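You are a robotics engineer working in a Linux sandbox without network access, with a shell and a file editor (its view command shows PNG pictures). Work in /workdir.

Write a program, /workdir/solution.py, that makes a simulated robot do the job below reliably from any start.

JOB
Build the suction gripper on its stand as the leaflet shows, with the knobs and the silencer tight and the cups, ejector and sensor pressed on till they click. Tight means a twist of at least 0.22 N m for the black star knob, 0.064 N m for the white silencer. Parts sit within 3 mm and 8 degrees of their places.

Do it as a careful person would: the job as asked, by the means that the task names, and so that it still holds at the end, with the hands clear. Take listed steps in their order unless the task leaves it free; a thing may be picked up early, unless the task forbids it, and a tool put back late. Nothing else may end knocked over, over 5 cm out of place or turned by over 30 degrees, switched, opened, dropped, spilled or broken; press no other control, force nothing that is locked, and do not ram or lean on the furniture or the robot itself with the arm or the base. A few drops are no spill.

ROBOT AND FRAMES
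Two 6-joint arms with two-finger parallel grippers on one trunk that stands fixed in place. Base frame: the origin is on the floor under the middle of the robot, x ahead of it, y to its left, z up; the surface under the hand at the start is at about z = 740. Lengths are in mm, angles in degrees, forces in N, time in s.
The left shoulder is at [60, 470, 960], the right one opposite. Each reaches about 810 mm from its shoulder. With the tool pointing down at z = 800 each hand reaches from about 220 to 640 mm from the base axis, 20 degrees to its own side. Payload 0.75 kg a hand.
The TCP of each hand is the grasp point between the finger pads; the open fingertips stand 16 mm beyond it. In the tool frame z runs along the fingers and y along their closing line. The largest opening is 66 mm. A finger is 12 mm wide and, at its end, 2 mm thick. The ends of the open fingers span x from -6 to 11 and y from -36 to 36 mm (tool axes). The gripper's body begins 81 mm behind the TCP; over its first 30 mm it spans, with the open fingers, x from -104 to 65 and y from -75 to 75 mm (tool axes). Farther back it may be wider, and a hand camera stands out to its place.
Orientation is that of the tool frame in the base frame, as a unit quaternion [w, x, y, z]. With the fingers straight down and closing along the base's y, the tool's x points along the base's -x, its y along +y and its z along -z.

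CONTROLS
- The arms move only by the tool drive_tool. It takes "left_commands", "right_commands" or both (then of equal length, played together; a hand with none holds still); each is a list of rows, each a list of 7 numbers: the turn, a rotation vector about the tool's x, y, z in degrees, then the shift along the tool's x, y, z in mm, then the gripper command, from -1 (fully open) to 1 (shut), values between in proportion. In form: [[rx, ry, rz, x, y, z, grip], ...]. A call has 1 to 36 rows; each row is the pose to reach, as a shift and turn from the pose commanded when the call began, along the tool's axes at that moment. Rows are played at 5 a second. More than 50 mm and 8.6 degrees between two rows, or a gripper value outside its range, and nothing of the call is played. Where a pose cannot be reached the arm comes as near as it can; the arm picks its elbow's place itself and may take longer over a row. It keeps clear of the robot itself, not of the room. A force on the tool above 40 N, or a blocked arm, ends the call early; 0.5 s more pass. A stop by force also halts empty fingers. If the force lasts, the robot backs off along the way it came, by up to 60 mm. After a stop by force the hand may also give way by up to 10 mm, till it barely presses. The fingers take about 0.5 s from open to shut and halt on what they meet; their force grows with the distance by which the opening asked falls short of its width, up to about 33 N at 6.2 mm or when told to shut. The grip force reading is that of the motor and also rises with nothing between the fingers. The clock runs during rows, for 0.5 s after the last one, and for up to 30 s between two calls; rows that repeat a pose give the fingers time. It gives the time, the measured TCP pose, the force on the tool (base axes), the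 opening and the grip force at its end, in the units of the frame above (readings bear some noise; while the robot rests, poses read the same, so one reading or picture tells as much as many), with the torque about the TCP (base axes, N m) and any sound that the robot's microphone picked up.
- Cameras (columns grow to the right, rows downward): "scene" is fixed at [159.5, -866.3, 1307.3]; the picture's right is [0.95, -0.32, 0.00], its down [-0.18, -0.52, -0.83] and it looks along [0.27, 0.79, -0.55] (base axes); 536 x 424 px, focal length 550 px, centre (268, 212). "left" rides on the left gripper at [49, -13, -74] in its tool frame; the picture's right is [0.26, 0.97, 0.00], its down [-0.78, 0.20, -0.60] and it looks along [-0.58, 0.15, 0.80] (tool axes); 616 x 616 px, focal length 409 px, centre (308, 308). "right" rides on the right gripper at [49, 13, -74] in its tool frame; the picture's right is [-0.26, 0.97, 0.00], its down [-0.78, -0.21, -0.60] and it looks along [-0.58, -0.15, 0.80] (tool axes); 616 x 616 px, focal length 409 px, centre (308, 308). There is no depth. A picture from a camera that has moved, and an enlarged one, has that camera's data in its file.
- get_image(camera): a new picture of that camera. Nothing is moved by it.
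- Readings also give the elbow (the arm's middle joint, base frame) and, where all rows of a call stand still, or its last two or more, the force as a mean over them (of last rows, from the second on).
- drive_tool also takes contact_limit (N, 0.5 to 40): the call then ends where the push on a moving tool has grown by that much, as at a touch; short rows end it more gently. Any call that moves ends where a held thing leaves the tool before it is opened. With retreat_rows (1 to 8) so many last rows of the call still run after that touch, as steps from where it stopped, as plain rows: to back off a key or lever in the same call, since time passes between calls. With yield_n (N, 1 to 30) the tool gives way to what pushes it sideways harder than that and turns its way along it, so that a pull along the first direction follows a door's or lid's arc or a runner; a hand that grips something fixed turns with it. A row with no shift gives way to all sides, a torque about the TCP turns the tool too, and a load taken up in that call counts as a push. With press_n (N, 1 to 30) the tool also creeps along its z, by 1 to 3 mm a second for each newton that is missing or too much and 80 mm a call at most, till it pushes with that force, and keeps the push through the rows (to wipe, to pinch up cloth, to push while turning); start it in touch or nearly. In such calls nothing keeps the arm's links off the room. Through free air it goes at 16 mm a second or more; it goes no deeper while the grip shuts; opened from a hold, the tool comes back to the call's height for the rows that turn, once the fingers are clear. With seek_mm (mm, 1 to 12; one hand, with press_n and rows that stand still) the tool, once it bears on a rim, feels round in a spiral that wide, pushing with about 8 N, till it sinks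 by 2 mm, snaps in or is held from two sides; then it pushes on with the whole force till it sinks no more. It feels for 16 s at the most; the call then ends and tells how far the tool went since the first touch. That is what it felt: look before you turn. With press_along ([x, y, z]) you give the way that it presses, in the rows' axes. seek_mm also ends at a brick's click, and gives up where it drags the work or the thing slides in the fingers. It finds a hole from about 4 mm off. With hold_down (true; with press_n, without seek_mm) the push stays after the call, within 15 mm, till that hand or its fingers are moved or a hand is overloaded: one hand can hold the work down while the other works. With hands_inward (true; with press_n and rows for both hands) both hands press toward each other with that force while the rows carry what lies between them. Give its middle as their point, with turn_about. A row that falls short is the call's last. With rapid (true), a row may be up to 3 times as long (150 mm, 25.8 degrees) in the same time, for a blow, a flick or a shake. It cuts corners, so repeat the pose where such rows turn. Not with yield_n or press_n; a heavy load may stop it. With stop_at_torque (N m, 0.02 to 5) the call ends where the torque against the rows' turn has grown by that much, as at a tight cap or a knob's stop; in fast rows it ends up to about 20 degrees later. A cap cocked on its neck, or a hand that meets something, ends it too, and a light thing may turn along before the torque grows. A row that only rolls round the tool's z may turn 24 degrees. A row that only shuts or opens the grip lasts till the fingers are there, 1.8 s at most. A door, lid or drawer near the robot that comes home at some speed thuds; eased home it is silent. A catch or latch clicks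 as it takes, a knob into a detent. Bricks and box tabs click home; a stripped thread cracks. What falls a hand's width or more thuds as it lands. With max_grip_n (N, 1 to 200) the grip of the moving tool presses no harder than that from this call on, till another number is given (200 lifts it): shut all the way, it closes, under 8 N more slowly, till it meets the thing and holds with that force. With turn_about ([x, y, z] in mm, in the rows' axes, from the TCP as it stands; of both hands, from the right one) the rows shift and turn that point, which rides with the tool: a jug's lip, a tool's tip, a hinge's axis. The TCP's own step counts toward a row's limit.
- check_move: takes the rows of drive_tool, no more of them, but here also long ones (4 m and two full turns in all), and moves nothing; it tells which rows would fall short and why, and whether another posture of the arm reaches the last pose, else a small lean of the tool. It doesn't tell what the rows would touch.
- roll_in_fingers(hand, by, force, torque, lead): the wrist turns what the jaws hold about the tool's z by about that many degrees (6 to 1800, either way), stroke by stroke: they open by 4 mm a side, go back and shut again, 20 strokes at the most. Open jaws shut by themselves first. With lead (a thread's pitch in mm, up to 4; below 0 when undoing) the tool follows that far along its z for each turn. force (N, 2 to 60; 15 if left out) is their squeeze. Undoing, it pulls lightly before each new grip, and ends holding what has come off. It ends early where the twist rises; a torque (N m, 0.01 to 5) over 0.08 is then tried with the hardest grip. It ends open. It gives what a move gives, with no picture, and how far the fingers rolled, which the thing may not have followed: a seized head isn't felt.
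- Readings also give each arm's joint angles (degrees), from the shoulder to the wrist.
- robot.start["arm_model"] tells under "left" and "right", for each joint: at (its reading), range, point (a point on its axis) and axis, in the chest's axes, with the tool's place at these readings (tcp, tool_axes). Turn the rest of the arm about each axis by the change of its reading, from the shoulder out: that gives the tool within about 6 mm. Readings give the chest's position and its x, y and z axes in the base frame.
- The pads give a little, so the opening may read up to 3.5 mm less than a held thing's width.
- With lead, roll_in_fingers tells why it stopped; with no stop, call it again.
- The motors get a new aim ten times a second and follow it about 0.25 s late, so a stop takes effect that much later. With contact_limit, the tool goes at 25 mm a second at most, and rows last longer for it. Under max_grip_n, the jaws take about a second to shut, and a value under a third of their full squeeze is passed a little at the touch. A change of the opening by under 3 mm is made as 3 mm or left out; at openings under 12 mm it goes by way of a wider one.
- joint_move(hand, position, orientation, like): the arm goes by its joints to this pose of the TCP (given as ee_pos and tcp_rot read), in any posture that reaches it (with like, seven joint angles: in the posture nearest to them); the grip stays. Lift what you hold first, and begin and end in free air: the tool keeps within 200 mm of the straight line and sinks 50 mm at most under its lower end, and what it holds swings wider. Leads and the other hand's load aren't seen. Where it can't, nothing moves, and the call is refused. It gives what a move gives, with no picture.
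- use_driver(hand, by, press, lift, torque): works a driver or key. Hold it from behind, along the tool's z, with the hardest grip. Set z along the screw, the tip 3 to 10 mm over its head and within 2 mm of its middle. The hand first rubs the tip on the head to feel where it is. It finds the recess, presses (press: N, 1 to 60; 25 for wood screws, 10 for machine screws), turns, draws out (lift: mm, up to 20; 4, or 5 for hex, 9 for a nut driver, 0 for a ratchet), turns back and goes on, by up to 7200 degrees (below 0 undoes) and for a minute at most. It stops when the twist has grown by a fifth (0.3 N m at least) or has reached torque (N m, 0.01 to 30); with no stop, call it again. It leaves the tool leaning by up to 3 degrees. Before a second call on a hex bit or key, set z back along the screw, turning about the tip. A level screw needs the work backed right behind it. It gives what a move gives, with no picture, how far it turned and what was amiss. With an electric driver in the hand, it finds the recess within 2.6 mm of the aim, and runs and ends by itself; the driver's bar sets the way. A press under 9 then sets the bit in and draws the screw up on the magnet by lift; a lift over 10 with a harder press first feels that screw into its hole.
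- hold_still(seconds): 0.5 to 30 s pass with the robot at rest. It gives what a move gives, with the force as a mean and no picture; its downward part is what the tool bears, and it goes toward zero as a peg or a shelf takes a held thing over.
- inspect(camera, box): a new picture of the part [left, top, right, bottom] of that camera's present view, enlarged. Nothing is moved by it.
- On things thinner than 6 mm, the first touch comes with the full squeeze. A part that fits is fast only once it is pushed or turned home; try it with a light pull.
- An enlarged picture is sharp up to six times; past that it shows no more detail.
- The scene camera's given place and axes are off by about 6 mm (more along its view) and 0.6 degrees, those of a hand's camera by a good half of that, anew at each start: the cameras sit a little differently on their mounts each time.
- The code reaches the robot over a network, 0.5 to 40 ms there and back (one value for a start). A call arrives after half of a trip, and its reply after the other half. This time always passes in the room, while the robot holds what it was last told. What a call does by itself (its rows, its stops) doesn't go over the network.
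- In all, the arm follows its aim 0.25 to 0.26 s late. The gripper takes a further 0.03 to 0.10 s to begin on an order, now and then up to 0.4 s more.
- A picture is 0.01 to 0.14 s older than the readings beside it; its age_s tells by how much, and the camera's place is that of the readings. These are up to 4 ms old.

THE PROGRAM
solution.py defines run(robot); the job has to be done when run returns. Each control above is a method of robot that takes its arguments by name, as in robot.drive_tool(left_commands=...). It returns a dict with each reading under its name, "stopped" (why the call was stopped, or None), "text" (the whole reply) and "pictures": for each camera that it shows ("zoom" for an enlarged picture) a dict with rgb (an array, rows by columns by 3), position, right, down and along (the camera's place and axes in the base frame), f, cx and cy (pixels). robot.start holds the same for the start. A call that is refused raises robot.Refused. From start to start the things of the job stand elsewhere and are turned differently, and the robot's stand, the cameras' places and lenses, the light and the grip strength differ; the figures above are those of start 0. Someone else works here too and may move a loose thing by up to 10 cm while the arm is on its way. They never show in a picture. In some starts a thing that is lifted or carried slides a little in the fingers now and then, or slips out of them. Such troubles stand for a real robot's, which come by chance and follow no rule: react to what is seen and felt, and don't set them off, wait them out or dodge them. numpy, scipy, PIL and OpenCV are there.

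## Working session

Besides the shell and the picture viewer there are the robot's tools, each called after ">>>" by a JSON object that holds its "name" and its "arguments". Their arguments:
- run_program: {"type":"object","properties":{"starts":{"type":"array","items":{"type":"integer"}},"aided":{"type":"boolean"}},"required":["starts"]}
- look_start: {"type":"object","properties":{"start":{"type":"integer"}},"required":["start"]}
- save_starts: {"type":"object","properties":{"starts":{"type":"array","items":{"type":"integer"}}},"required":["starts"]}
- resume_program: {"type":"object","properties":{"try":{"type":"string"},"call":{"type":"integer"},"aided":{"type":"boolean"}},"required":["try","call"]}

Start 0 reads:
clock: 0.0
left_ee_pos: [333.3, 117.5, 1006.4]
left_tcp_rot: [-0.007, 0.002, 1.0, 0.009]
left_wrist_force: [0.1, 0.8, 0.4]
left_moment: [0.03, -0.03, 0.01]
left_grip_width: 66.0
left_finger_force: 0.0
left_joint angles: [52.2, 18.4, 0.0, 75.5, 0.0, 87.5, 51.9]
left_elbow: [153.0, 351.1, 1226.1]
right_ee_pos: [324.1, -140.9, 1043.0]
right_tcp_rot: [-0.007, -0.003, 1.0, -0.008]
right_wrist_force: [-0.1, 0.0, -0.1]
right_moment: [0.03, 0.0, -0.01]
right_grip_width: 66.0
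right_finger_force: 0.0
right_joint angles: [51.2, 13.2, 0.0, 76.1, 0.1, 92.0, 50.9]
right_elbow: [138.9, -372.1, 1238.9]
chest position: [0.2, 0.2, 959.9]
chest axes: [[1.0, -0.0002, 0.0], [0.0002, 1.0, 0.0], [0.0, 0.0, 1.0]]
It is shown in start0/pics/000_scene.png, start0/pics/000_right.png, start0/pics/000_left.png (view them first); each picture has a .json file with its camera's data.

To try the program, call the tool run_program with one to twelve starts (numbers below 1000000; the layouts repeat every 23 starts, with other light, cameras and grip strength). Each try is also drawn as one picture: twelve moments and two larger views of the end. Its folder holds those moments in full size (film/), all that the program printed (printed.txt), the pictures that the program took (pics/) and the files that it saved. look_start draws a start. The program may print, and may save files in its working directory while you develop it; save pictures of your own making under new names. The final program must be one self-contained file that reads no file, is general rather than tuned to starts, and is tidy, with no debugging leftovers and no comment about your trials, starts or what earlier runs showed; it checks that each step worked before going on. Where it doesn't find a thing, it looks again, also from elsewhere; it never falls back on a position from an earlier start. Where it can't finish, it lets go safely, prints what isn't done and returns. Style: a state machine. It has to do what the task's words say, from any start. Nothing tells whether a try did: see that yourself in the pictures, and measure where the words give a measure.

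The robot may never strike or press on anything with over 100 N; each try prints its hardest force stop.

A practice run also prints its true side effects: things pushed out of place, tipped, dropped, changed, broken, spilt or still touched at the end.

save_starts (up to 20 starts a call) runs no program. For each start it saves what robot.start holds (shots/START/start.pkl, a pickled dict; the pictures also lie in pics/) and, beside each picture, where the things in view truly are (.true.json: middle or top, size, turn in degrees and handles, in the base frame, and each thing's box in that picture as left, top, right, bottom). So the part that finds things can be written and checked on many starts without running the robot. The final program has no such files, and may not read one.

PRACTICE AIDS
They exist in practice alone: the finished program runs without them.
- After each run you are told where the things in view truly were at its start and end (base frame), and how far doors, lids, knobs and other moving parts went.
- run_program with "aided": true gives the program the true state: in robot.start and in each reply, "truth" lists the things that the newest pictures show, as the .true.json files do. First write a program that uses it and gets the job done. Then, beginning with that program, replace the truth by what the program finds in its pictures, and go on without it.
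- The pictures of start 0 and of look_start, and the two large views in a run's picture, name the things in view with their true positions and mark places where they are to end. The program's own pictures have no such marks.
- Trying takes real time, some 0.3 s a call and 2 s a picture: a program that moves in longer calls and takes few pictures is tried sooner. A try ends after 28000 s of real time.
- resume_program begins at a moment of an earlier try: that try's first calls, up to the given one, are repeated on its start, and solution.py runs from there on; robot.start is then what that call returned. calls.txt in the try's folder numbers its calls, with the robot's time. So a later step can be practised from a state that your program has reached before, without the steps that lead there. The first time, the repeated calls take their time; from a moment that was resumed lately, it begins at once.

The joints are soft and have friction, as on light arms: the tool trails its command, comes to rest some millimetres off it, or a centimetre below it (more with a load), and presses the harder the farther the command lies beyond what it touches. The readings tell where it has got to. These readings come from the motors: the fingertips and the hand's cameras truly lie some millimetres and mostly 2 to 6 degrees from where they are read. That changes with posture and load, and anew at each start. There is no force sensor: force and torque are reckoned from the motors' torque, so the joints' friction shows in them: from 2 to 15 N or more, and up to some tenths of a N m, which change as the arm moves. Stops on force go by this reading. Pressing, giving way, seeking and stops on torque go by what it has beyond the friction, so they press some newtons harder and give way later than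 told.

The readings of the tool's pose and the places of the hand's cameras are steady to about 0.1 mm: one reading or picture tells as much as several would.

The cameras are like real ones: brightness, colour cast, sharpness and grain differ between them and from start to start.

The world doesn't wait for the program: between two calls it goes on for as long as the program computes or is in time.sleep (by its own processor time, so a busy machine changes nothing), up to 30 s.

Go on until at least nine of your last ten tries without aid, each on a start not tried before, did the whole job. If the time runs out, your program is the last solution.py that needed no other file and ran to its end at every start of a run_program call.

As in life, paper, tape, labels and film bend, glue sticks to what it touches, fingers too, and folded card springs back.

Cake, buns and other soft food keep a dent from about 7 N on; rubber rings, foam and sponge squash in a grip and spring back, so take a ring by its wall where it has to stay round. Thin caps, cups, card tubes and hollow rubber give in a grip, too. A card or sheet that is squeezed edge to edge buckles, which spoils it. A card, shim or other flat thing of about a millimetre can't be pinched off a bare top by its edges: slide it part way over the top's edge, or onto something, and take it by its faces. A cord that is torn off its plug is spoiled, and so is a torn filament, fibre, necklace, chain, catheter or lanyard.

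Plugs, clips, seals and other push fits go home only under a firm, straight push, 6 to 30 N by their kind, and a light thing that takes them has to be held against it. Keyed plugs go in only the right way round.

```bash
cd /workdir && ls -laR . | head -50 && cat start0/pics/*.json; nproc; free -g; python3 -V
```

```text
.:
total 16
drwxr-xr-x  4 agent agent 4096 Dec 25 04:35 .
drwxr-xr-x 22 root  root  4096 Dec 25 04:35 ..
drwxr-xr-x  2 agent agent 4096 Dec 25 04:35 pics
drwxr-xr-x  3 agent agent 4096 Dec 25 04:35 start0

./pics:
total 8
drwxr-xr-x 2 agent agent 4096 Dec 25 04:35 .
drwxr-xr-x 4 agent agent 4096 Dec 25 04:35 ..

./start0:
total 12
drwxr-xr-x 3 agent agent 4096 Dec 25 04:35 .
drwxr-xr-x 4 agent agent 4096 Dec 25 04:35 ..
drwxr-xr-x 2 agent agent 4096 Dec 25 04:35 pics

./start0/pics:
total 1244
drwxr-xr-x 2 agent agent   4096 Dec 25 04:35 .
drwxr-xr-x 3 agent agent   4096 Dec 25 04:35 ..
-rw-r--r-- 1 agent agent    195 Jan  1  1970 000_left.json
-rw-r--r-- 1 agent agent 435857 Jan  1  1970 000_left.png
-rw-r--r-- 1 agent agent    199 Jan  1  1970 000_right.json
-rw-r--r-- 1 agent agent 420350 Jan  1  1970 000_right.png
-rw-r--r-- 1 agent agent    195 Jan  1  1970 000_scene.json
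-rw-r--r-- 1 agent agent 390063 Jan  1  1970 000_scene.png
{"position": [286.3, 104.0, 1080.7], "right": [-0.2506, 0.9679, 0.0207], "down": [0.7853, 0.1907, 0.589], "along": [0.5661, 0.1639, -0.8078], "f": 409.4, "cx": 308.0, "cy": 308.0, "age_s": 0.126}{"position": [276.6, -126.3, 1117.3], "right": [0.2521, 0.9675, -0.0189], "down": [0.7856, -0.1932, 0.5878], "along": [0.5651, -0.1631, -0.8088], "f": 409.4, "cx": 308.0, "cy": 308.0, "age_s": 0.116}{"position": [159.5, -866.3, 1307.3], "right": [0.9457, -0.3249, 0.0], "down": [-0.18, -0.5238, -0.8326], "along": [0.2705, 0.7874, -0.5539], "f": 549.9, "cx": 268.0, "cy": 212.0, "age_s": 0.096}2
               total        used        free      shared  buff/cache   available
Mem:               3           0           3           0           0           3
Swap:              0           0           0
Python 3.13.15
```

View /workdir/start0/pics/000_scene.png

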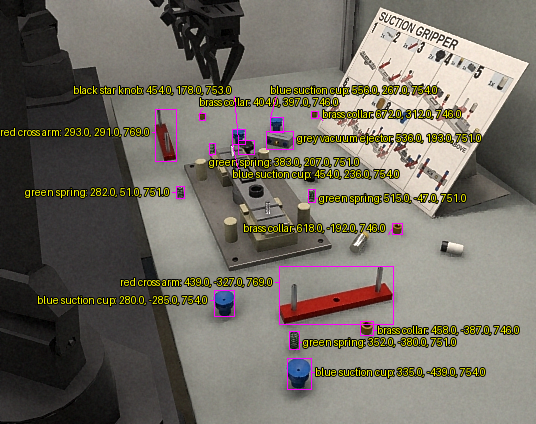

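View /workdir/start0/pics/000_right.png

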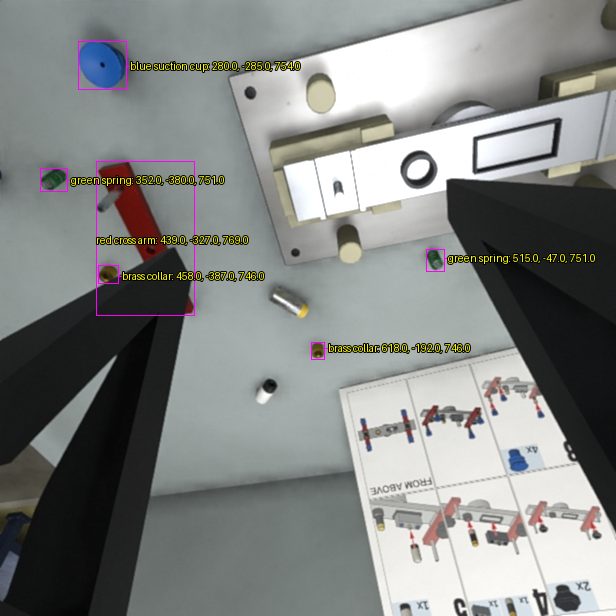

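View /workdir/start0/pics/000_left.png

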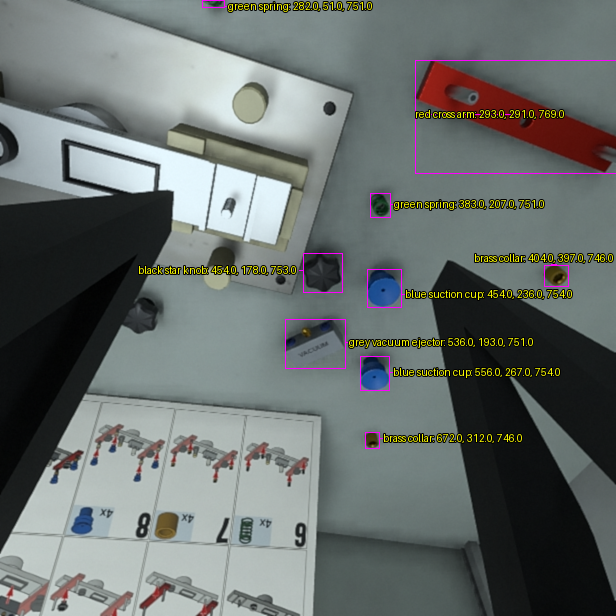

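>>> {"name": "save_starts", "arguments": {"starts": [0,1,2,3,4,5,6,7,8,9,10,11,12,13,14,15,16,17,18,19]}}

```text
shots/0: start.pkl, pics/000_scene.true.json, pics/000_right.true.json, pics/000_left.true.json
shots/1: start.pkl, pics/000_scene.true.json, pics/000_right.true.json, pics/000_left.true.json
shots/2: start.pkl, pics/000_scene.true.json, pics/000_right.true.json, pics/000_left.true.json
shots/3: start.pkl, pics/000_scene.true.json, pics/000_right.true.json, pics/000_left.true.json
shots/4: start.pkl, pics/000_scene.true.json, pics/000_right.true.json, pics/000_left.true.json
shots/5: start.pkl, pics/000_scene.true.json, pics/000_right.true.json, pics/000_left.true.json
shots/6: start.pkl, pics/000_scene.true.json, pics/000_right.true.json, pics/000_left.true.json
shots/7: start.pkl, pics/000_scene.true.json, pics/000_right.true.json, pics/000_left.true.json
shots/8: start.pkl, pics/000_scene.true.json, pics/000_right.true.json, pics/000_left.true.json
shots/9: start.pkl, pics/000_scene.true.json, pics/000_right.true.json, pics/000_left.true.json
shots/10: start.pkl, pics/000_scene.true.json, pics/000_right.true.json, pics/000_left.true.json
shots/11: start.pkl, pics/000_scene.true.json, pics/000_right.true.json, pics/000_left.true.json
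shots/12: start.pkl, pics/000_scene.true.json, pics/000_right.true.json, pics/000_left.true.json
shots/13: start.pkl, pics/000_scene.true.json, pics/000_right.true.json, pics/000_left.true.json
shots/14: start.pkl, pics/000_scene.true.json, pics/000_right.true.json, pics/000_left.true.json
shots/15: start.pkl, pics/000_scene.true.json, pics/000_right.true.json, pics/000_left.true.json
shots/16: start.pkl, pics/000_scene.true.json, pics/000_right.true.json, pics/000_left.true.json
shots/17: start.pkl, pics/000_scene.true.json, pics/000_right.true.json, pics/000_left.true.json
shots/18: start.pkl, pics/000_scene.true.json, pics/000_right.true.json, pics/000_left.true.json
shots/19: start.pkl, pics/000_scene.true.json, pics/000_right.true.json, pics/000_left.true.json
```

```bash
cd /workdir && ls -R shots | head -40; cat shots/0/pics/*scene*.true.json; python3 -c "
import pickle
d=pickle.load(open('shots/0/start.pkl','rb'))
for k,v in d.items():
    if k=='pictures':
        for c,p in v.items(): print(c,{a:(b if a!='rgb' else b.shape) for a,b in p.items()})
    else: print(k,repr(v))
"; pip list 2>/dev/null
```

```text
shots:
0
1
10
11
12
13
14
15
16
17
18
19
2
3
4
5
6
7
8
9

shots/0:
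pics
start.pkl

shots/0/pics:
000_left.json
000_left.png
000_left.true.json
000_right.json
000_right.png
000_right.true.json
000_scene.json
000_scene.png
000_scene.true.json

shots/1:
pics
start.pkl
{"time_s": 0.0, "things": [{"name": "green spring", "centre": [282.0, 51.0, 751.0], "size": [13.0, 13.0, 22.0], "yaw": 8.0, "tilt": 0, "foot_top_z": [740.0, 762.0], "box": [176, 186, 184, 198]}, {"name": "red cross arm", "centre": [293.0, 291.0, 769.0], "size": [26.0, 170.0, 58.0], "yaw": 178.0, "tilt": 0, "foot_top_z": [740.0, 798.0], "box": [155, 109, 176, 161]}, {"name": "red cross arm", "centre": [439.0, -327.0, 769.0], "size": [26.0, 170.0, 58.0], "yaw": 88.0, "tilt": 0, "foot_top_z": [740.0, 798.0], "box": [279, 266, 393, 324]}, {"name": "green spring", "centre": [383.0, 207.0, 751.0], "size": [13.0, 13.0, 22.0], "yaw": 109.0, "tilt": 0, "foot_top_z": [740.0, 762.0], "box": [209, 143, 215, 154]}, {"name": "green spring", "centre": [352.0, -380.0, 751.0], "size": [13.0, 13.0, 22.0], "yaw": -180.0, "tilt": 0, "foot_top_z": [740.0, 762.0], "box": [289, 331, 299, 349]}, {"name": "brass collar", "centre": [672.0, 312.0, 746.0], "size": [16.0, 16.0, 12.0], "yaw": -124.0, "tilt": 0, "foot_top_z": [740.0, 752.0], "box": [311, 111, 318, 118]}, {"name": "brass collar", "centre": [404.0, 397.0, 746.0], "size": [16.0, 16.0, 12.0], "yaw": -12.0, "tilt": 0, "foot_top_z": [740.0, 752.0], "box": [199, 113, 205, 120]}, {"name": "brass collar", "centre": [458.0, -387.0, 746.0], "size": [16.0, 16.0, 12.0], "yaw": -145.0, "tilt": 0, "foot_top_z": [740.0, 752.0], "box": [360, 321, 373, 335]}, {"name": "green spring", "centre": [515.0, -47.0, 751.0], "size": [13.0, 13.0, 22.0], "yaw": -8.0, "tilt": 0, "foot_top_z": [740.0, 762.0], "box": [308, 189, 315, 202]}, {"name": "brass collar", "centre":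 [618.0, -192.0, 746.0], "size": [16.0, 16.0, 12.0], "yaw": 17.0, "tilt": 0, "foot_top_z": [740.0, 752.0], "box": [392, 223, 402, 234]}, {"name": "blue suction cup", "centre": [454.0, 236.0, 754.0], "size": [30.0, 29.0, 29.0], "yaw": -178.0, "tilt": 0, "foot_top_z": [740.0, 769.0], "box": [232, 129, 245, 144]}, {"name": "blue suction cup", "centre": [556.0, 267.0, 754.0], "size": [30.0, 29.0, 29.0], "yaw": 123.0, "tilt": 0, "foot_top_z": [740.0, 769.0], "box": [270, 117, 283, 132]}, {"name": "black star knob", "centre": [454.0, 178.0, 753.0], "size": [34.0, 34.0, 26.0], "yaw": 115.0, "tilt": 0, "foot_top_z": [740.0, 766.0], "box": [238, 140, 254, 154]}, {"name": "blue suction cup", "centre": [335.0, -439.0, 754.0], "size": [30.0, 29.0, 29.0], "yaw": 33.0, "tilt": 0, "foot_top_z": [740.0, 769.0], "box": [287, 358, 311, 389]}, {"name": "blue suction cup", "centre": [280.0, -285.0, 754.0], "size": [30.0, 29.0, 29.0], "yaw": 65.0, "tilt": 0, "foot_top_z": [740.0, 769.0], "box": [214, 290, 234, 316]}, {"name": "grey vacuum ejector", "centre": [536.0, 193.0, 751.0], "size": [56.0, 22.0, 35.0], "yaw": -45.0, "tilt": 90, "foot_top_z": [740.0, 762.0], "box": [266, 131, 293, 149]}]}stopped None
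text 'clock: 0.0\nleft_ee_pos: [333.3, 117.5, 1006.4]\nleft_tcp_rot: [-0.007, 0.002, 1.0, 0.009]\nleft_wrist_force: [0.1, 0.8, 0.4]\nleft_moment: [0.03, -0.03, 0.01]\nleft_grip_width: 66.0\nleft_finger_force: 0.0\nleft_joint angles: [52.2, 18.4, 0.0, 75.5, 0.0, 87.5, 51.9]\nleft_elbow: [153.0, 351.1, 1226.1]\nright_ee_pos: [324.1, -140.9, 1043.0]\nright_tcp_rot: [-0.007, -0.003, 1.0, -0.008]\nright_wrist_force: [-0.1, 0.0, -0.1]\nright_moment: [0.03, 0.0, -0.01]\nright_grip_width: 66.0\nright_finger_force: 0.0\nright_joint angles: [51.2, 13.2, 0.0, 76.1, 0.1, 92.0, 50.9]\nright_elbow: [138.9, -372.1, 1238.9]\nchest position: [0.2, 0.2, 959.9]\nchest axes: [[1.0, -0.0002, 0.0], [0.0002, 1.0, 0.0], [0.0, 0.0, 1.0]]'
clock 0.0
left_ee_pos [333.3, 117.5, 1006.4]
left_tcp_rot [-0.007, 0.002, 1.0, 0.009]
left_wrist_force [0.1, 0.8, 0.4]
left_moment [0.03, -0.03, 0.01]
left_grip_width 66.0
left_finger_force 0.0
left_joint angles [52.2, 18.4, 0.0, 75.5, 0.0, 87.5, 51.9]
left_elbow [153.0, 351.1, 1226.1]
right_ee_pos [324.1, -140.9, 1043.0]
right_tcp_rot [-0.007, -0.003, 1.0, -0.008]
right_wrist_force [-0.1, 0.0, -0.1]
right_moment [0.03, 0.0, -0.01]
right_grip_width 66.0
right_finger_force 0.0
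right_joint angles [51.2, 13.2, 0.0, 76.1, 0.1, 92.0, 50.9]
right_elbow [138.9, -372.1, 1238.9]
chest position [0.2, 0.2, 959.9]
chest axes [[1.0, -0.0002, 0.0], [0.0002, 1.0, 0.0], [0.0, 0.0, 1.0]]
scene {'position': array([ 159.5, -866.3, 1307.3]), 'right': array([ 0.9457, -0.3249,  0.    ]), 'down': array([-0.18  , -0.5238, -0.8326]), 'along': array([ 0.2705,  0.7874, -0.5539]), 'f': 549.9, 'cx': 268.0, 'cy': 212.0, 'age_s': 0.096, 'rgb': (424, 536, 3)}
right {'position': array([ 276.6, -126.3, 1117.3]), 'right': array([ 0.2521,  0.9675, -0.0189]), 'down': array([ 0.7856, -0.1932,  0.5878]), 'along': array([ 0.5651, -0.1631, -0.8088]), 'f': 409.4, 'cx': 308.0, 'cy': 308.0, 'age_s': 0.116, 'rgb': (616, 616, 3)}
left {'position': array([ 286.3,  104. , 1080.7]), 'right': array([-0.2506,  0.9679,  0.0207]), 'down': array([0.7853, 0.1907, 0.589 ]), 'along': array([ 0.5661,  0.1639, -0.8078]), 'f': 409.4, 'cx': 308.0, 'cy': 308.0, 'age_s': 0.126, 'rgb': (616, 616, 3)}
arm_model {'left': {'at': [52.19, 18.38, 0.01, 75.45, 0.0, 87.48, 51.91], 'range': [[-175.0, 175.0], [-104.0, 70.0], [0.0, 0.0], [2.0, 178.0], [-175.0, 175.0], [-105.0, 126.0], [-175.0, 175.0]], 'point': [[60.0, 470.0, -48.0], [60.0, 470.0, 0.0], [60.0, 470.0, 0.0], [152.6, 350.6, 265.9], [275.0, 193.0, 252.5], [336.1, 114.1, 245.8], [334.7, 116.0, 141.1]], 'axis': [[0.0, 0.0, -1.0], [0.79, 0.613, 0.0], [0.0, 0.0, 0.0], [0.79, 0.613, 0.0], [-0.6117, 0.7883, 0.0669], [0.79, 0.613, 0.0], [0.014, -0.0181, 0.9997]], 'slides': [False, False, False, False, False, False, False], 'tcp': [333.4, 117.7, 46.2], 'tool_axes': [[-0.9999, 0.0041, 0.0133], [0.0043, 0.9998, 0.018], [-0.0132, 0.0181, -0.9997]]}, 'right': {'at': [51.2, 13.17, 0.0, 76.06, 0.13, 92.0, 50.86], 'range': [[-175.0, 175.0], [-104.0, 70.0], [0.0, 0.0],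 [2.0, 178.0], [-175.0, 175.0], [-105.0, 126.0], [-175.0, 175.0]], 'point': [[60.0, -470.0, -48.0], [60.0, -470.0, 0.0], [60.0, -470.0, 0.0], [139.2, -371.5, 278.5], [264.5, -215.7, 281.2], [327.1, -137.8, 282.6], [325.6, -139.4, 177.9]], 'axis': [[0.0, 0.0, 1.0], [-0.7793, 0.6267, 0.0], [0.0, 0.0, 0.0], [-0.7793, 0.6267, 0.0], [0.6266, 0.7792, 0.0135], [-0.7793, 0.6266, 0.0023], [-0.0152, -0.0152, -0.9998]], 'slides': [False, False, False, False, False, False, False], 'tcp': [324.2, -140.8, 82.9], 'tool_axes': [[-0.9999, -0.005, 0.0145], [-0.0052, 0.9999, -0.0151], [-0.0144, -0.0152, -0.9998]]}}
```

```bash
cd /workdir && cat > lst.py <<'E'
import json,sys,glob
for s in sys.argv[1:]:
    seen={}
    for f in sorted(glob.glob(f'shots/{s}/pics/*.true.json')):
        d=json.load(open(f))
        for t in d['things']:
            seen[(t['name'],tuple(t['centre']))]=t
        ks=set(d.keys())
    print('start',s,ks)
    for k in sorted(seen):
        t=seen[k]; print('  ',{a:b for a,b in t.items() if a!='box'})
E
python3 lst.py 0 1 2 3; python3 -c "
import numpy,scipy,cv2,PIL
print(numpy.__version__,scipy.__version__,cv2.__version__,PIL.__version__)"; python3 -c "import matplotlib" ; python3 -c "import mujoco"; which gcc g++
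```

```text
start 0 {'things', 'time_s'}
   {'name': 'black star knob', 'centre': [454.0, 178.0, 753.0], 'size': [34.0, 34.0, 26.0], 'yaw': 115.0, 'tilt': 0, 'foot_top_z': [740.0, 766.0]}
   {'name': 'blue suction cup', 'centre': [280.0, -285.0, 754.0], 'size': [30.0, 29.0, 29.0], 'yaw': 65.0, 'tilt': 0, 'foot_top_z': [740.0, 769.0]}
   {'name': 'blue suction cup', 'centre': [335.0, -439.0, 754.0], 'size': [30.0, 29.0, 29.0], 'yaw': 33.0, 'tilt': 0, 'foot_top_z': [740.0, 769.0]}
   {'name': 'blue suction cup', 'centre': [454.0, 236.0, 754.0], 'size': [30.0, 29.0, 29.0], 'yaw': -178.0, 'tilt': 0, 'foot_top_z': [740.0, 769.0]}
   {'name': 'blue suction cup', 'centre': [556.0, 267.0, 754.0], 'size': [30.0, 29.0, 29.0], 'yaw': 123.0, 'tilt': 0, 'foot_top_z': [740.0, 769.0]}
   {'name': 'brass collar', 'centre': [404.0, 397.0, 746.0], 'size': [16.0, 16.0, 12.0], 'yaw': -12.0, 'tilt': 0, 'foot_top_z': [740.0, 752.0]}
   {'name': 'brass collar', 'centre': [458.0, -387.0, 746.0], 'size': [16.0, 16.0, 12.0], 'yaw': -145.0, 'tilt': 0, 'foot_top_z': [740.0, 752.0]}
   {'name': 'brass collar', 'centre': [618.0, -192.0, 746.0], 'size': [16.0, 16.0, 12.0], 'yaw': 17.0, 'tilt': 0, 'foot_top_z': [740.0, 752.0]}
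   {'name': 'brass collar', 'centre': [672.0, 312.0, 746.0], 'size': [16.0, 16.0, 12.0], 'yaw': -124.0, 'tilt': 0, 'foot_top_z': [740.0, 752.0]}
   {'name': 'green spring', 'centre': [282.0, 51.0, 751.0], 'size': [13.0, 13.0, 22.0], 'yaw': 8.0, 'tilt': 0, 'foot_top_z': [740.0, 762.0]}
   {'name': 'green spring', 'centre': [352.0, -380.0, 751.0], 'size': [13.0, 13.0, 22.0], 'yaw': -180.0, 'tilt': 0, 'foot_top_z': [740.0, 762.0]}
   {'name': 'green spring', 'centre': [383.0, 207.0, 751.0], 'size': [13.0, 13.0, 22.0], 'yaw': 109.0, 'tilt': 0, 'foot_top_z': [740.0, 762.0]}
   {'name': 'green spring', 'centre': [515.0, -47.0, 751.0], 'size': [13.0, 13.0, 22.0], 'yaw': -8.0, 'tilt': 0, 'foot_top_z': [740.0, 762.0]}
   {'name': 'grey vacuum ejector', 'centre': [536.0, 193.0, 751.0], 'size': [56.0, 22.0, 35.0], 'yaw': -45.0, 'tilt': 90, 'foot_top_z': [740.0, 762.0]}
   {'name': 'red cross arm', 'centre': [293.0, 291.0, 769.0], 'size': [26.0, 170.0, 58.0], 'yaw': 178.0, 'tilt': 0, 'foot_top_z': [740.0, 798.0]}
   {'name': 'red cross arm', 'centre': [439.0, -327.0, 769.0], 'size': [26.0, 170.0, 58.0], 'yaw': 88.0, 'tilt': 0, 'foot_top_z': [740.0, 798.0]}
start 1 {'things', 'time_s'}
   {'name': 'black star knob', 'centre': [597.0, 201.0, 753.0], 'size': [34.0, 34.0, 26.0], 'yaw': 153.0, 'tilt': 0, 'foot_top_z': [740.0, 766.0]}
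   {'name': 'blue suction cup', 'centre': [327.0, -391.0, 754.0], 'size': [30.0, 29.0, 29.0], 'yaw': 128.0, 'tilt': 0, 'foot_top_z': [740.0, 769.0]}
   {'name': 'blue suction cup', 'centre': [351.0, -70.0, 754.0], 'size': [30.0, 29.0, 29.0], 'yaw': 63.0, 'tilt': 0, 'foot_top_z': [740.0, 769.0]}
   {'name': 'blue suction cup', 'centre': [450.0, 510.0, 754.0], 'size': [30.0, 29.0, 29.0], 'yaw': -72.0, 'tilt': 0, 'foot_top_z': [740.0, 769.0]}
   {'name': 'blue suction cup', 'centre': [476.0, 393.0, 754.0], 'size': [30.0, 29.0, 29.0], 'yaw': -14.0, 'tilt': 0, 'foot_top_z': [740.0, 769.0]}
   {'name': 'brass collar', 'centre': [513.0, -225.0, 746.0], 'size': [16.0, 16.0, 12.0], 'yaw': 118.0, 'tilt': 0, 'foot_top_z': [740.0, 752.0]}
   {'name': 'brass collar', 'centre': [580.0, 102.0, 746.0], 'size': [16.0, 16.0, 12.0], 'yaw': 146.0, 'tilt': 0, 'foot_top_z': [740.0, 752.0]}
   {'name': 'brass collar', 'centre': [603.0, -423.0, 746.0], 'size': [16.0, 16.0, 12.0], 'yaw': 96.0, 'tilt': 0, 'foot_top_z': [740.0, 752.0]}
   {'name': 'brass collar', 'centre': [641.0, 405.0, 746.0], 'size': [16.0, 16.0, 12.0], 'yaw': 83.0, 'tilt': 0, 'foot_top_z': [740.0, 752.0]}
   {'name': 'green spring', 'centre': [285.0, 169.0, 751.0], 'size': [13.0, 13.0, 22.0], 'yaw': 162.0, 'tilt': 0, 'foot_top_z': [740.0, 762.0]}
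   {'name': 'green spring', 'centre': [435.0, 315.0, 751.0], 'size': [13.0, 13.0, 22.0], 'yaw': -99.0, 'tilt': 0, 'foot_top_z': [740.0, 762.0]}
   {'name': 'green spring', 'centre': [531.0, -185.0, 751.0], 'size': [13.0, 13.0, 22.0], 'yaw': -34.0, 'tilt': 0, 'foot_top_z': [740.0, 762.0]}
   {'name': 'green spring', 'centre': [608.0, 141.0, 751.0], 'size': [13.0, 13.0, 22.0], 'yaw': 137.0, 'tilt': 0, 'foot_top_z': [740.0, 762.0]}
   {'name': 'grey vacuum ejector', 'centre': [635.0, 271.0, 751.0], 'size': [56.0, 22.0, 35.0], 'yaw': -78.0, 'tilt': 90, 'foot_top_z': [740.0, 762.0]}
   {'name': 'red cross arm', 'centre': [453.0, 234.0, 769.0], 'size': [26.0, 170.0, 58.0], 'yaw': -84.0, 'tilt': 0, 'foot_top_z': [740.0, 798.0]}
   {'name': 'red cross arm', 'centre': [673.0, -339.0, 769.0], 'size': [26.0, 170.0, 58.0], 'yaw': 19.0, 'tilt': 0, 'foot_top_z': [740.0, 798.0]}
start 2 {'things', 'time_s'}
   {'name': 'black star knob', 'centre': [276.0, -39.0, 753.0], 'size': [34.0, 34.0, 26.0], 'yaw': -107.0, 'tilt': 0, 'foot_top_z': [740.0, 766.0]}
   {'name': 'black star knob', 'centre': [523.0, 78.0, 753.0], 'size': [34.0, 34.0, 26.0], 'yaw': 154.0, 'tilt': 0, 'foot_top_z': [740.0, 766.0]}
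   {'name': 'blue suction cup', 'centre': [245.0, 281.0, 754.0], 'size': [30.0, 29.0, 29.0], 'yaw': 40.0, 'tilt': 0, 'foot_top_z': [740.0, 769.0]}
   {'name': 'blue suction cup', 'centre': [465.0, 255.0, 754.0], 'size': [30.0, 29.0, 29.0], 'yaw': 141.0, 'tilt': 0, 'foot_top_z': [740.0, 769.0]}
   {'name': 'blue suction cup', 'centre': [474.0, -423.0, 754.0], 'size': [30.0, 29.0, 29.0], 'yaw': -178.0, 'tilt': 0, 'foot_top_z': [740.0, 769.0]}
   {'name': 'blue suction cup', 'centre': [572.0, -210.0, 754.0], 'size': [30.0, 29.0, 29.0], 'yaw': -27.0, 'tilt': 0, 'foot_top_z': [740.0, 769.0]}
   {'name': 'brass collar', 'centre': [350.0, -377.0, 746.0], 'size': [16.0, 16.0, 12.0], 'yaw': -39.0, 'tilt': 0, 'foot_top_z': [740.0, 752.0]}
   {'name': 'brass collar', 'centre': [514.0, -63.0, 746.0], 'size': [16.0, 16.0, 12.0], 'yaw': 119.0, 'tilt': 0, 'foot_top_z': [740.0, 752.0]}
   {'name': 'brass collar', 'centre': [557.0, -70.0, 746.0], 'size': [16.0, 16.0, 12.0], 'yaw': -136.0, 'tilt': 0, 'foot_top_z': [740.0, 752.0]}
   {'name': 'green spring', 'centre': [336.0, -255.0, 751.0], 'size': [13.0, 13.0, 22.0], 'yaw': 154.0, 'tilt': 0, 'foot_top_z': [740.0, 762.0]}
   {'name': 'green spring', 'centre': [408.0, -237.0, 751.0], 'size': [13.0, 13.0, 22.0], 'yaw': -17.0, 'tilt': 0, 'foot_top_z': [740.0, 762.0]}
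   {'name': 'green spring', 'centre': [504.0, 24.0, 751.0], 'size': [13.0, 13.0, 22.0], 'yaw': 21.0, 'tilt': 0, 'foot_top_z': [740.0, 762.0]}
   {'name': 'green spring', 'centre': [655.0, 272.0, 751.0], 'size': [13.0, 13.0, 22.0], 'yaw': 45.0, 'tilt': 0, 'foot_top_z': [740.0, 762.0]}
   {'name': 'grey vacuum ejector', 'centre': [560.0, 241.0, 751.0], 'size': [56.0, 22.0, 35.0], 'yaw': 130.0, 'tilt': 90, 'foot_top_z': [740.0, 762.0]}
   {'name': 'red cross arm', 'centre': [343.0, 447.0, 769.0], 'size': [26.0, 170.0, 58.0], 'yaw': 51.0, 'tilt': 0, 'foot_top_z': [740.0, 798.0]}
   {'name': 'red cross arm', 'centre': [422.0, -315.0, 769.0], 'size': [26.0, 170.0, 58.0], 'yaw': 105.0, 'tilt': 0, 'foot_top_z': [740.0, 798.0]}
start 3 {'things', 'time_s'}
   {'name': 'black star knob', 'centre': [577.0, 99.0, 753.0], 'size': [34.0, 34.0, 26.0], 'yaw': -119.0, 'tilt': 0, 'foot_top_z': [740.0, 766.0]}
   {'name': 'blue suction cup', 'centre': [318.0, -309.0, 754.0], 'size': [30.0, 29.0, 29.0], 'yaw': -168.0, 'tilt': 0, 'foot_top_z': [740.0, 769.0]}
   {'name': 'blue suction cup', 'centre': [484.0, 388.0, 754.0], 'size': [30.0, 29.0, 29.0], 'yaw': -160.0, 'tilt': 0, 'foot_top_z': [740.0, 769.0]}
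   {'name': 'blue suction cup', 'centre': [515.0, -156.0, 754.0], 'size': [30.0, 29.0, 29.0], 'yaw': 140.0, 'tilt': 0, 'foot_top_z': [740.0, 769.0]}
   {'name': 'blue suction cup', 'centre': [581.0, -35.0, 754.0], 'size': [30.0, 29.0, 29.0], 'yaw': -156.0, 'tilt': 0, 'foot_top_z': [740.0, 769.0]}
   {'name': 'brass collar', 'centre': [250.0, -117.0, 746.0], 'size': [16.0, 16.0, 12.0], 'yaw': 63.0, 'tilt': 0, 'foot_top_z': [740.0, 752.0]}
   {'name': 'brass collar', 'centre': [368.0, 349.0, 746.0], 'size': [16.0, 16.0, 12.0], 'yaw': -175.0, 'tilt': 0, 'foot_top_z': [740.0, 752.0]}
   {'name': 'brass collar', 'centre': [423.0, 355.0, 746.0], 'size': [16.0, 16.0, 12.0], 'yaw': -88.0, 'tilt': 0, 'foot_top_z': [740.0, 752.0]}
   {'name': 'brass collar', 'centre': [477.0, -311.0, 746.0], 'size': [16.0, 16.0, 12.0], 'yaw': 81.0, 'tilt': 0, 'foot_top_z': [740.0, 752.0]}
   {'name': 'green spring', 'centre': [258.0, 39.0, 751.0], 'size': [13.0, 13.0, 22.0], 'yaw': 134.0, 'tilt': 0, 'foot_top_z': [740.0, 762.0]}
   {'name': 'green spring', 'centre': [263.0, -196.0, 751.0], 'size': [13.0, 13.0, 22.0], 'yaw': 165.0, 'tilt': 0, 'foot_top_z': [740.0, 762.0]}
   {'name': 'green spring', 'centre': [525.0, 46.0, 751.0], 'size': [13.0, 13.0, 22.0], 'yaw': -28.0, 'tilt': 0, 'foot_top_z': [740.0, 762.0]}
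   {'name': 'green spring', 'centre': [593.0, 228.0, 751.0], 'size': [13.0, 13.0, 22.0], 'yaw': 89.0, 'tilt': 0, 'foot_top_z': [740.0, 762.0]}
   {'name': 'grey vacuum ejector', 'centre': [386.0, 230.0, 751.0], 'size': [56.0, 22.0, 35.0], 'yaw': -83.0, 'tilt': 90, 'foot_top_z': [740.0, 762.0]}
   {'name': 'red cross arm', 'centre': [411.0, -525.0, 769.0], 'size': [26.0, 170.0, 58.0], 'yaw': -152.0, 'tilt': 0, 'foot_top_z': [740.0, 798.0]}
   {'name': 'red cross arm', 'centre': [592.0, 346.0, 769.0], 'size': [26.0, 170.0, 58.0], 'yaw': 147.0, 'tilt': 0, 'foot_top_z': [740.0, 798.0]}
2.3.5 1.16.1 4.12.0 12.3.0Traceback (most recent call last):
  File "<string>", line 1, in <module>
    import matplotlib
ModuleNotFoundError: No module named 'matplotlib'
which: no gcc in (/usr/local/sbin:/usr/local/bin:/usr/sbin:/usr/bin:/sbin:/bin)
which: no g++ in (/usr/local/sbin:/usr/local/bin:/usr/sbin:/usr/bin:/sbin:/bin)
```

```bash
cd /workdir && python3 -c "
from PIL import Image
ims=[Image.open(f'shots/{i}/pics/000_scene.png') for i in range(12)]
W,H=ims[0].size
print([i.size for i in ims])
m=Image.new('RGB',(W*3,H*4))
for i,im in enumerate(ims): m.paste(im,((i%3)*W,(i//3)*H))
m.save('m.png')"
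```

```text
[(536, 424), (536, 424), (536, 424), (536, 424), (536, 424), (536, 424), (536, 424), (536, 424), (536, 424), (536, 424), (536, 424), (536, 424)]
```

View /workdir/m.png

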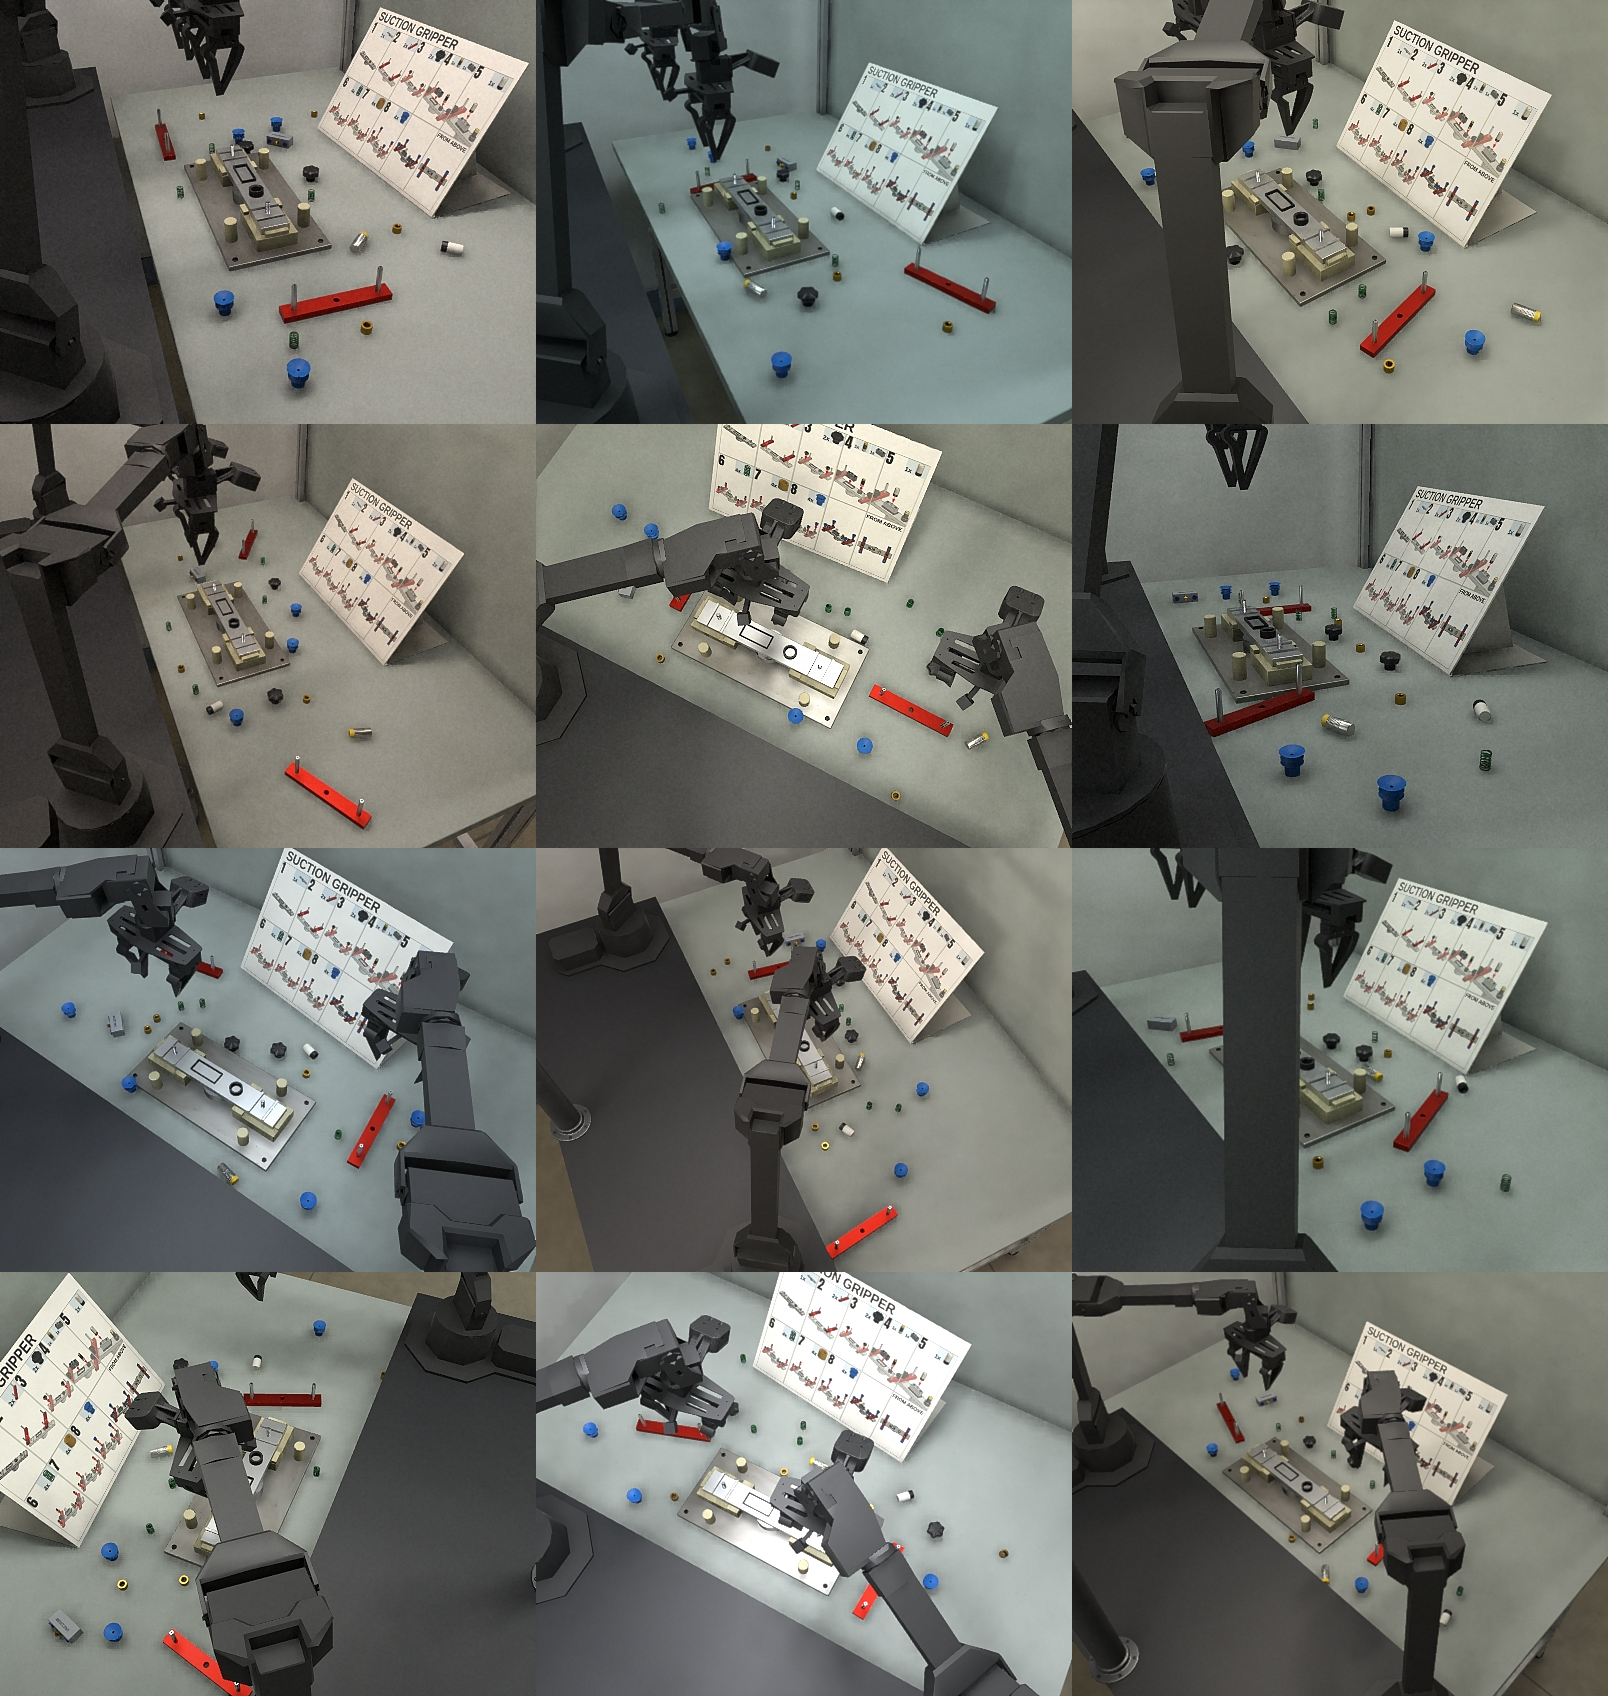

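```bash
cd /workdir && cat > solution.py <<'E'
import numpy as np
from PIL import Image
def run(robot):
    def z(cam,box,name):
        r=robot.inspect(camera=cam,box=box)
        p=r['pictures']['zoom']
        print(name,{k:(v if k!='rgb' else v.shape) for k,v in p.items()}, r['text'])
        Image.fromarray(p['rgb']).save(name+'.png')
    z('scene',[315,0,535,220],'leaf')
    z('scene',[340,10,440,110],'leaf1')
    z('scene',[400,30,530,160],'leaf2')
    z('scene',[315,70,415,170],'leaf3')
    z('scene',[380,110,490,220],'leaf4')
    z('scene',[175,130,335,290],'stand')
    z('right',[330,340,616,616],'rl')
    z('left',[0,380,330,616],'ll')
    z('right',[240,270,380,410],'rp')
    z('left',[270,230,410,400],'lp')
    z('right',[260,60,460,260],'rs')
    z('left',[50,80,330,300],'ls')
    print(robot.start.get('truth'))
    print([m for m in dir(robot) if not m.startswith('_')])
E
```

```text
(no output)
```

>>> {"name": "run_program", "arguments": {"starts": [0], "aided": true}}

```text
start 0: the program ran to its end; ended at 2 s after 12 calls; force stops 0; side effects: none; picture: runs/002_start0/film.png
truly, at the start (base frame, mm): green spring middle [282.0, 51.0, 751.0], turned 8.0 degrees; red cross arm middle [293.0, 291.0, 769.0], turned 178.0 degrees; red cross arm middle [439.0, -327.0, 769.0], turned 88.0 degrees; green spring middle [383.0, 207.0, 751.0], turned 109.0 degrees; green spring middle [352.0, -380.0, 751.0], turned -180.0 degrees; brass collar middle [672.0, 312.0, 746.0], turned -124.0 degrees; brass collar middle [404.0, 397.0, 746.0], turned -12.0 degrees; brass collar middle [458.0, -387.0, 746.0], turned -145.0 degrees; green spring middle [515.0, -47.0, 751.0], turned -8.0 degrees; brass collar middle [618.0,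 -192.0, 746.0], turned 17.0 degrees; blue suction cup middle [454.0, 236.0, 754.0], turned -178.0 degrees; blue suction cup middle [556.0, 267.0, 754.0], turned 123.0 degrees; black star knob middle [454.0, 178.0, 753.0], turned 115.0 degrees; blue suction cup middle [335.0, -439.0, 754.0], turned 33.0 degrees; blue suction cup middle [280.0, -285.0, 754.0], turned 65.0 degrees; grey vacuum ejector middle [536.0, 193.0, 751.0], turned -45.0 degrees
truly, at the end (base frame, mm): green spring middle [282.0, 51.0, 751.0], turned 8.0 degrees; red cross arm middle [293.0, 291.0, 769.0], turned 178.0 degrees; red cross arm middle [439.0, -327.0, 769.0], turned 88.0 degrees; green spring middle [383.0, 207.0, 751.0], turned 109.0 degrees; green spring middle [352.0, -380.0, 751.0], turned -180.0 degrees; brass collar middle [672.0, 312.0, 746.0], turned -124.0 degrees; brass collar middle [404.0, 397.0, 746.0], turned -12.0 degrees; brass collar middle [458.0, -387.0, 746.0], turned -145.0 degrees; green spring middle [515.0, -47.0, 751.0], turned -8.0 degrees; brass collar middle [618.0, -192.0, 746.0], turned 17.0 degrees; blue suction cup middle [454.0, 236.0, 754.0], turned -178.0 degrees; blue suction cup middle [556.0, 267.0, 754.0], turned 123.0 degrees; black star knob middle [454.0, 178.0, 753.0], turned 115.0 degrees; blue suction cup middle [335.0, -439.0, 754.0], turned 33.0 degrees; blue suction cup middle [280.0, -285.0, 754.0], turned 65.0 degrees; grey vacuum ejector middle [536.0, 193.0, 751.0], turned -45.0 degrees
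7 ]), 'along': array([ 0.5645,  0.162 , -0.8094]), 'f': 900.7, 'cx': 567.6, 'cy': 567.6, 'age_s': 0.104, 'rgb': (616, 616, 3)} 2.20 times; it has an f, cx and cy of its own
[{'name': 'green spring', 'centre': [282.0, 51.0, 751.0], 'size': [13.0, 13.0, 22.0], 'yaw': 8.0, 'tilt': 0, 'foot_top_z': [740.0, 762.0]}, {'name': 'red cross arm', 'centre': [293.0, 291.0, 769.0], 'size': [26.0, 170.0, 58.0], 'yaw': 178.0, 'tilt': 0, 'foot_top_z': [740.0, 798.0]}, {'name': 'red cross arm', 'centre': [439.0, -327.0, 769.0], 'size': [26.0, 170.0, 58.0], 'yaw': 88.0, 'tilt': 0, 'foot_top_z': [740.0, 798.0]}, {'name': 'green spring', 'centre': [383.0, 207.0, 751.0], 'size': [13.0, 13.0, 22.0], 'yaw': 109.0, 'tilt': 0, 'foot_top_z': [740.0, 762.0]}, {'name': 'green spring', 'centre': [352.0, -380.0, 751.0], 'size': [13.0, 13.0, 22.0], 'yaw': -180.0, 'tilt': 0, 'foot_top_z': [740.0, 762.0]}, {'name': 'brass collar', 'centre': [672.0, 312.0, 746.0], 'size': [16.0, 16.0, 12.0], 'yaw': -124.0, 'tilt': 0, 'foot_top_z': [740.0, 752.0]}, {'name': 'brass collar', 'centre': [404.0, 397.0, 746.0], 'size': [16.0, 16.0, 12.0], 'yaw': -12.0, 'tilt': 0, 'foot_top_z': [740.0, 752.0]}, {'name': 'brass collar', 'centre': [458.0, -387.0, 746.0], 'size': [16.0, 16.0, 12.0], 'yaw': -145.0, 'tilt': 0, 'foot_top_z': [740.0, 752.0]}, {'name': 'green spring', 'centre': [515.0, -47.0, 751.0], 'size': [13.0, 13.0, 22.0], 'yaw': -8.0, 'tilt': 0, 'foot_top_z': [740.0, 762.0]}, {'name': 'brass collar', 'centre': [618.0, -192.0, 746.0], 'size': [16.0, 16.0, 12.0], 'yaw': 17.0, 'tilt': 0, 'foot_top_z': [740.0, 752.0]}, {'name': 'blue suction cup', 'centre': [454.0, 236.0, 754.0], 'size': [30.0, 29.0, 29.0], 'yaw': -178.0, 'tilt': 0, 'foot_top_z': [740.0, 769.0]}, {'name': 'blue suction cup', 'centre': [556.0, 267.0, 754.0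], 'size': [30.0, 29.0, 29.0], 'yaw': 123.0, 'tilt': 0, 'foot_top_z': [740.0, 769.0]}, {'name': 'black star knob', 'centre': [454.0, 178.0, 753.0], 'size': [34.0, 34.0, 26.0], 'yaw': 115.0, 'tilt': 0, 'foot_top_z': [740.0, 766.0]}, {'name': 'blue suction cup', 'centre': [335.0, -439.0, 754.0], 'size': [30.0, 29.0, 29.0], 'yaw': 33.0, 'tilt': 0, 'foot_top_z': [740.0, 769.0]}, {'name': 'blue suction cup', 'centre': [280.0, -285.0, 754.0], 'size': [30.0, 29.0, 29.0], 'yaw': 65.0, 'tilt': 0, 'foot_top_z': [740.0, 769.0]}, {'name': 'grey vacuum ejector', 'centre': [536.0, 193.0, 751.0], 'size': [56.0, 22.0, 35.0], 'yaw': -45.0, 'tilt': 90, 'foot_top_z': [740.0, 762.0]}]
['Refused', 'start']
```

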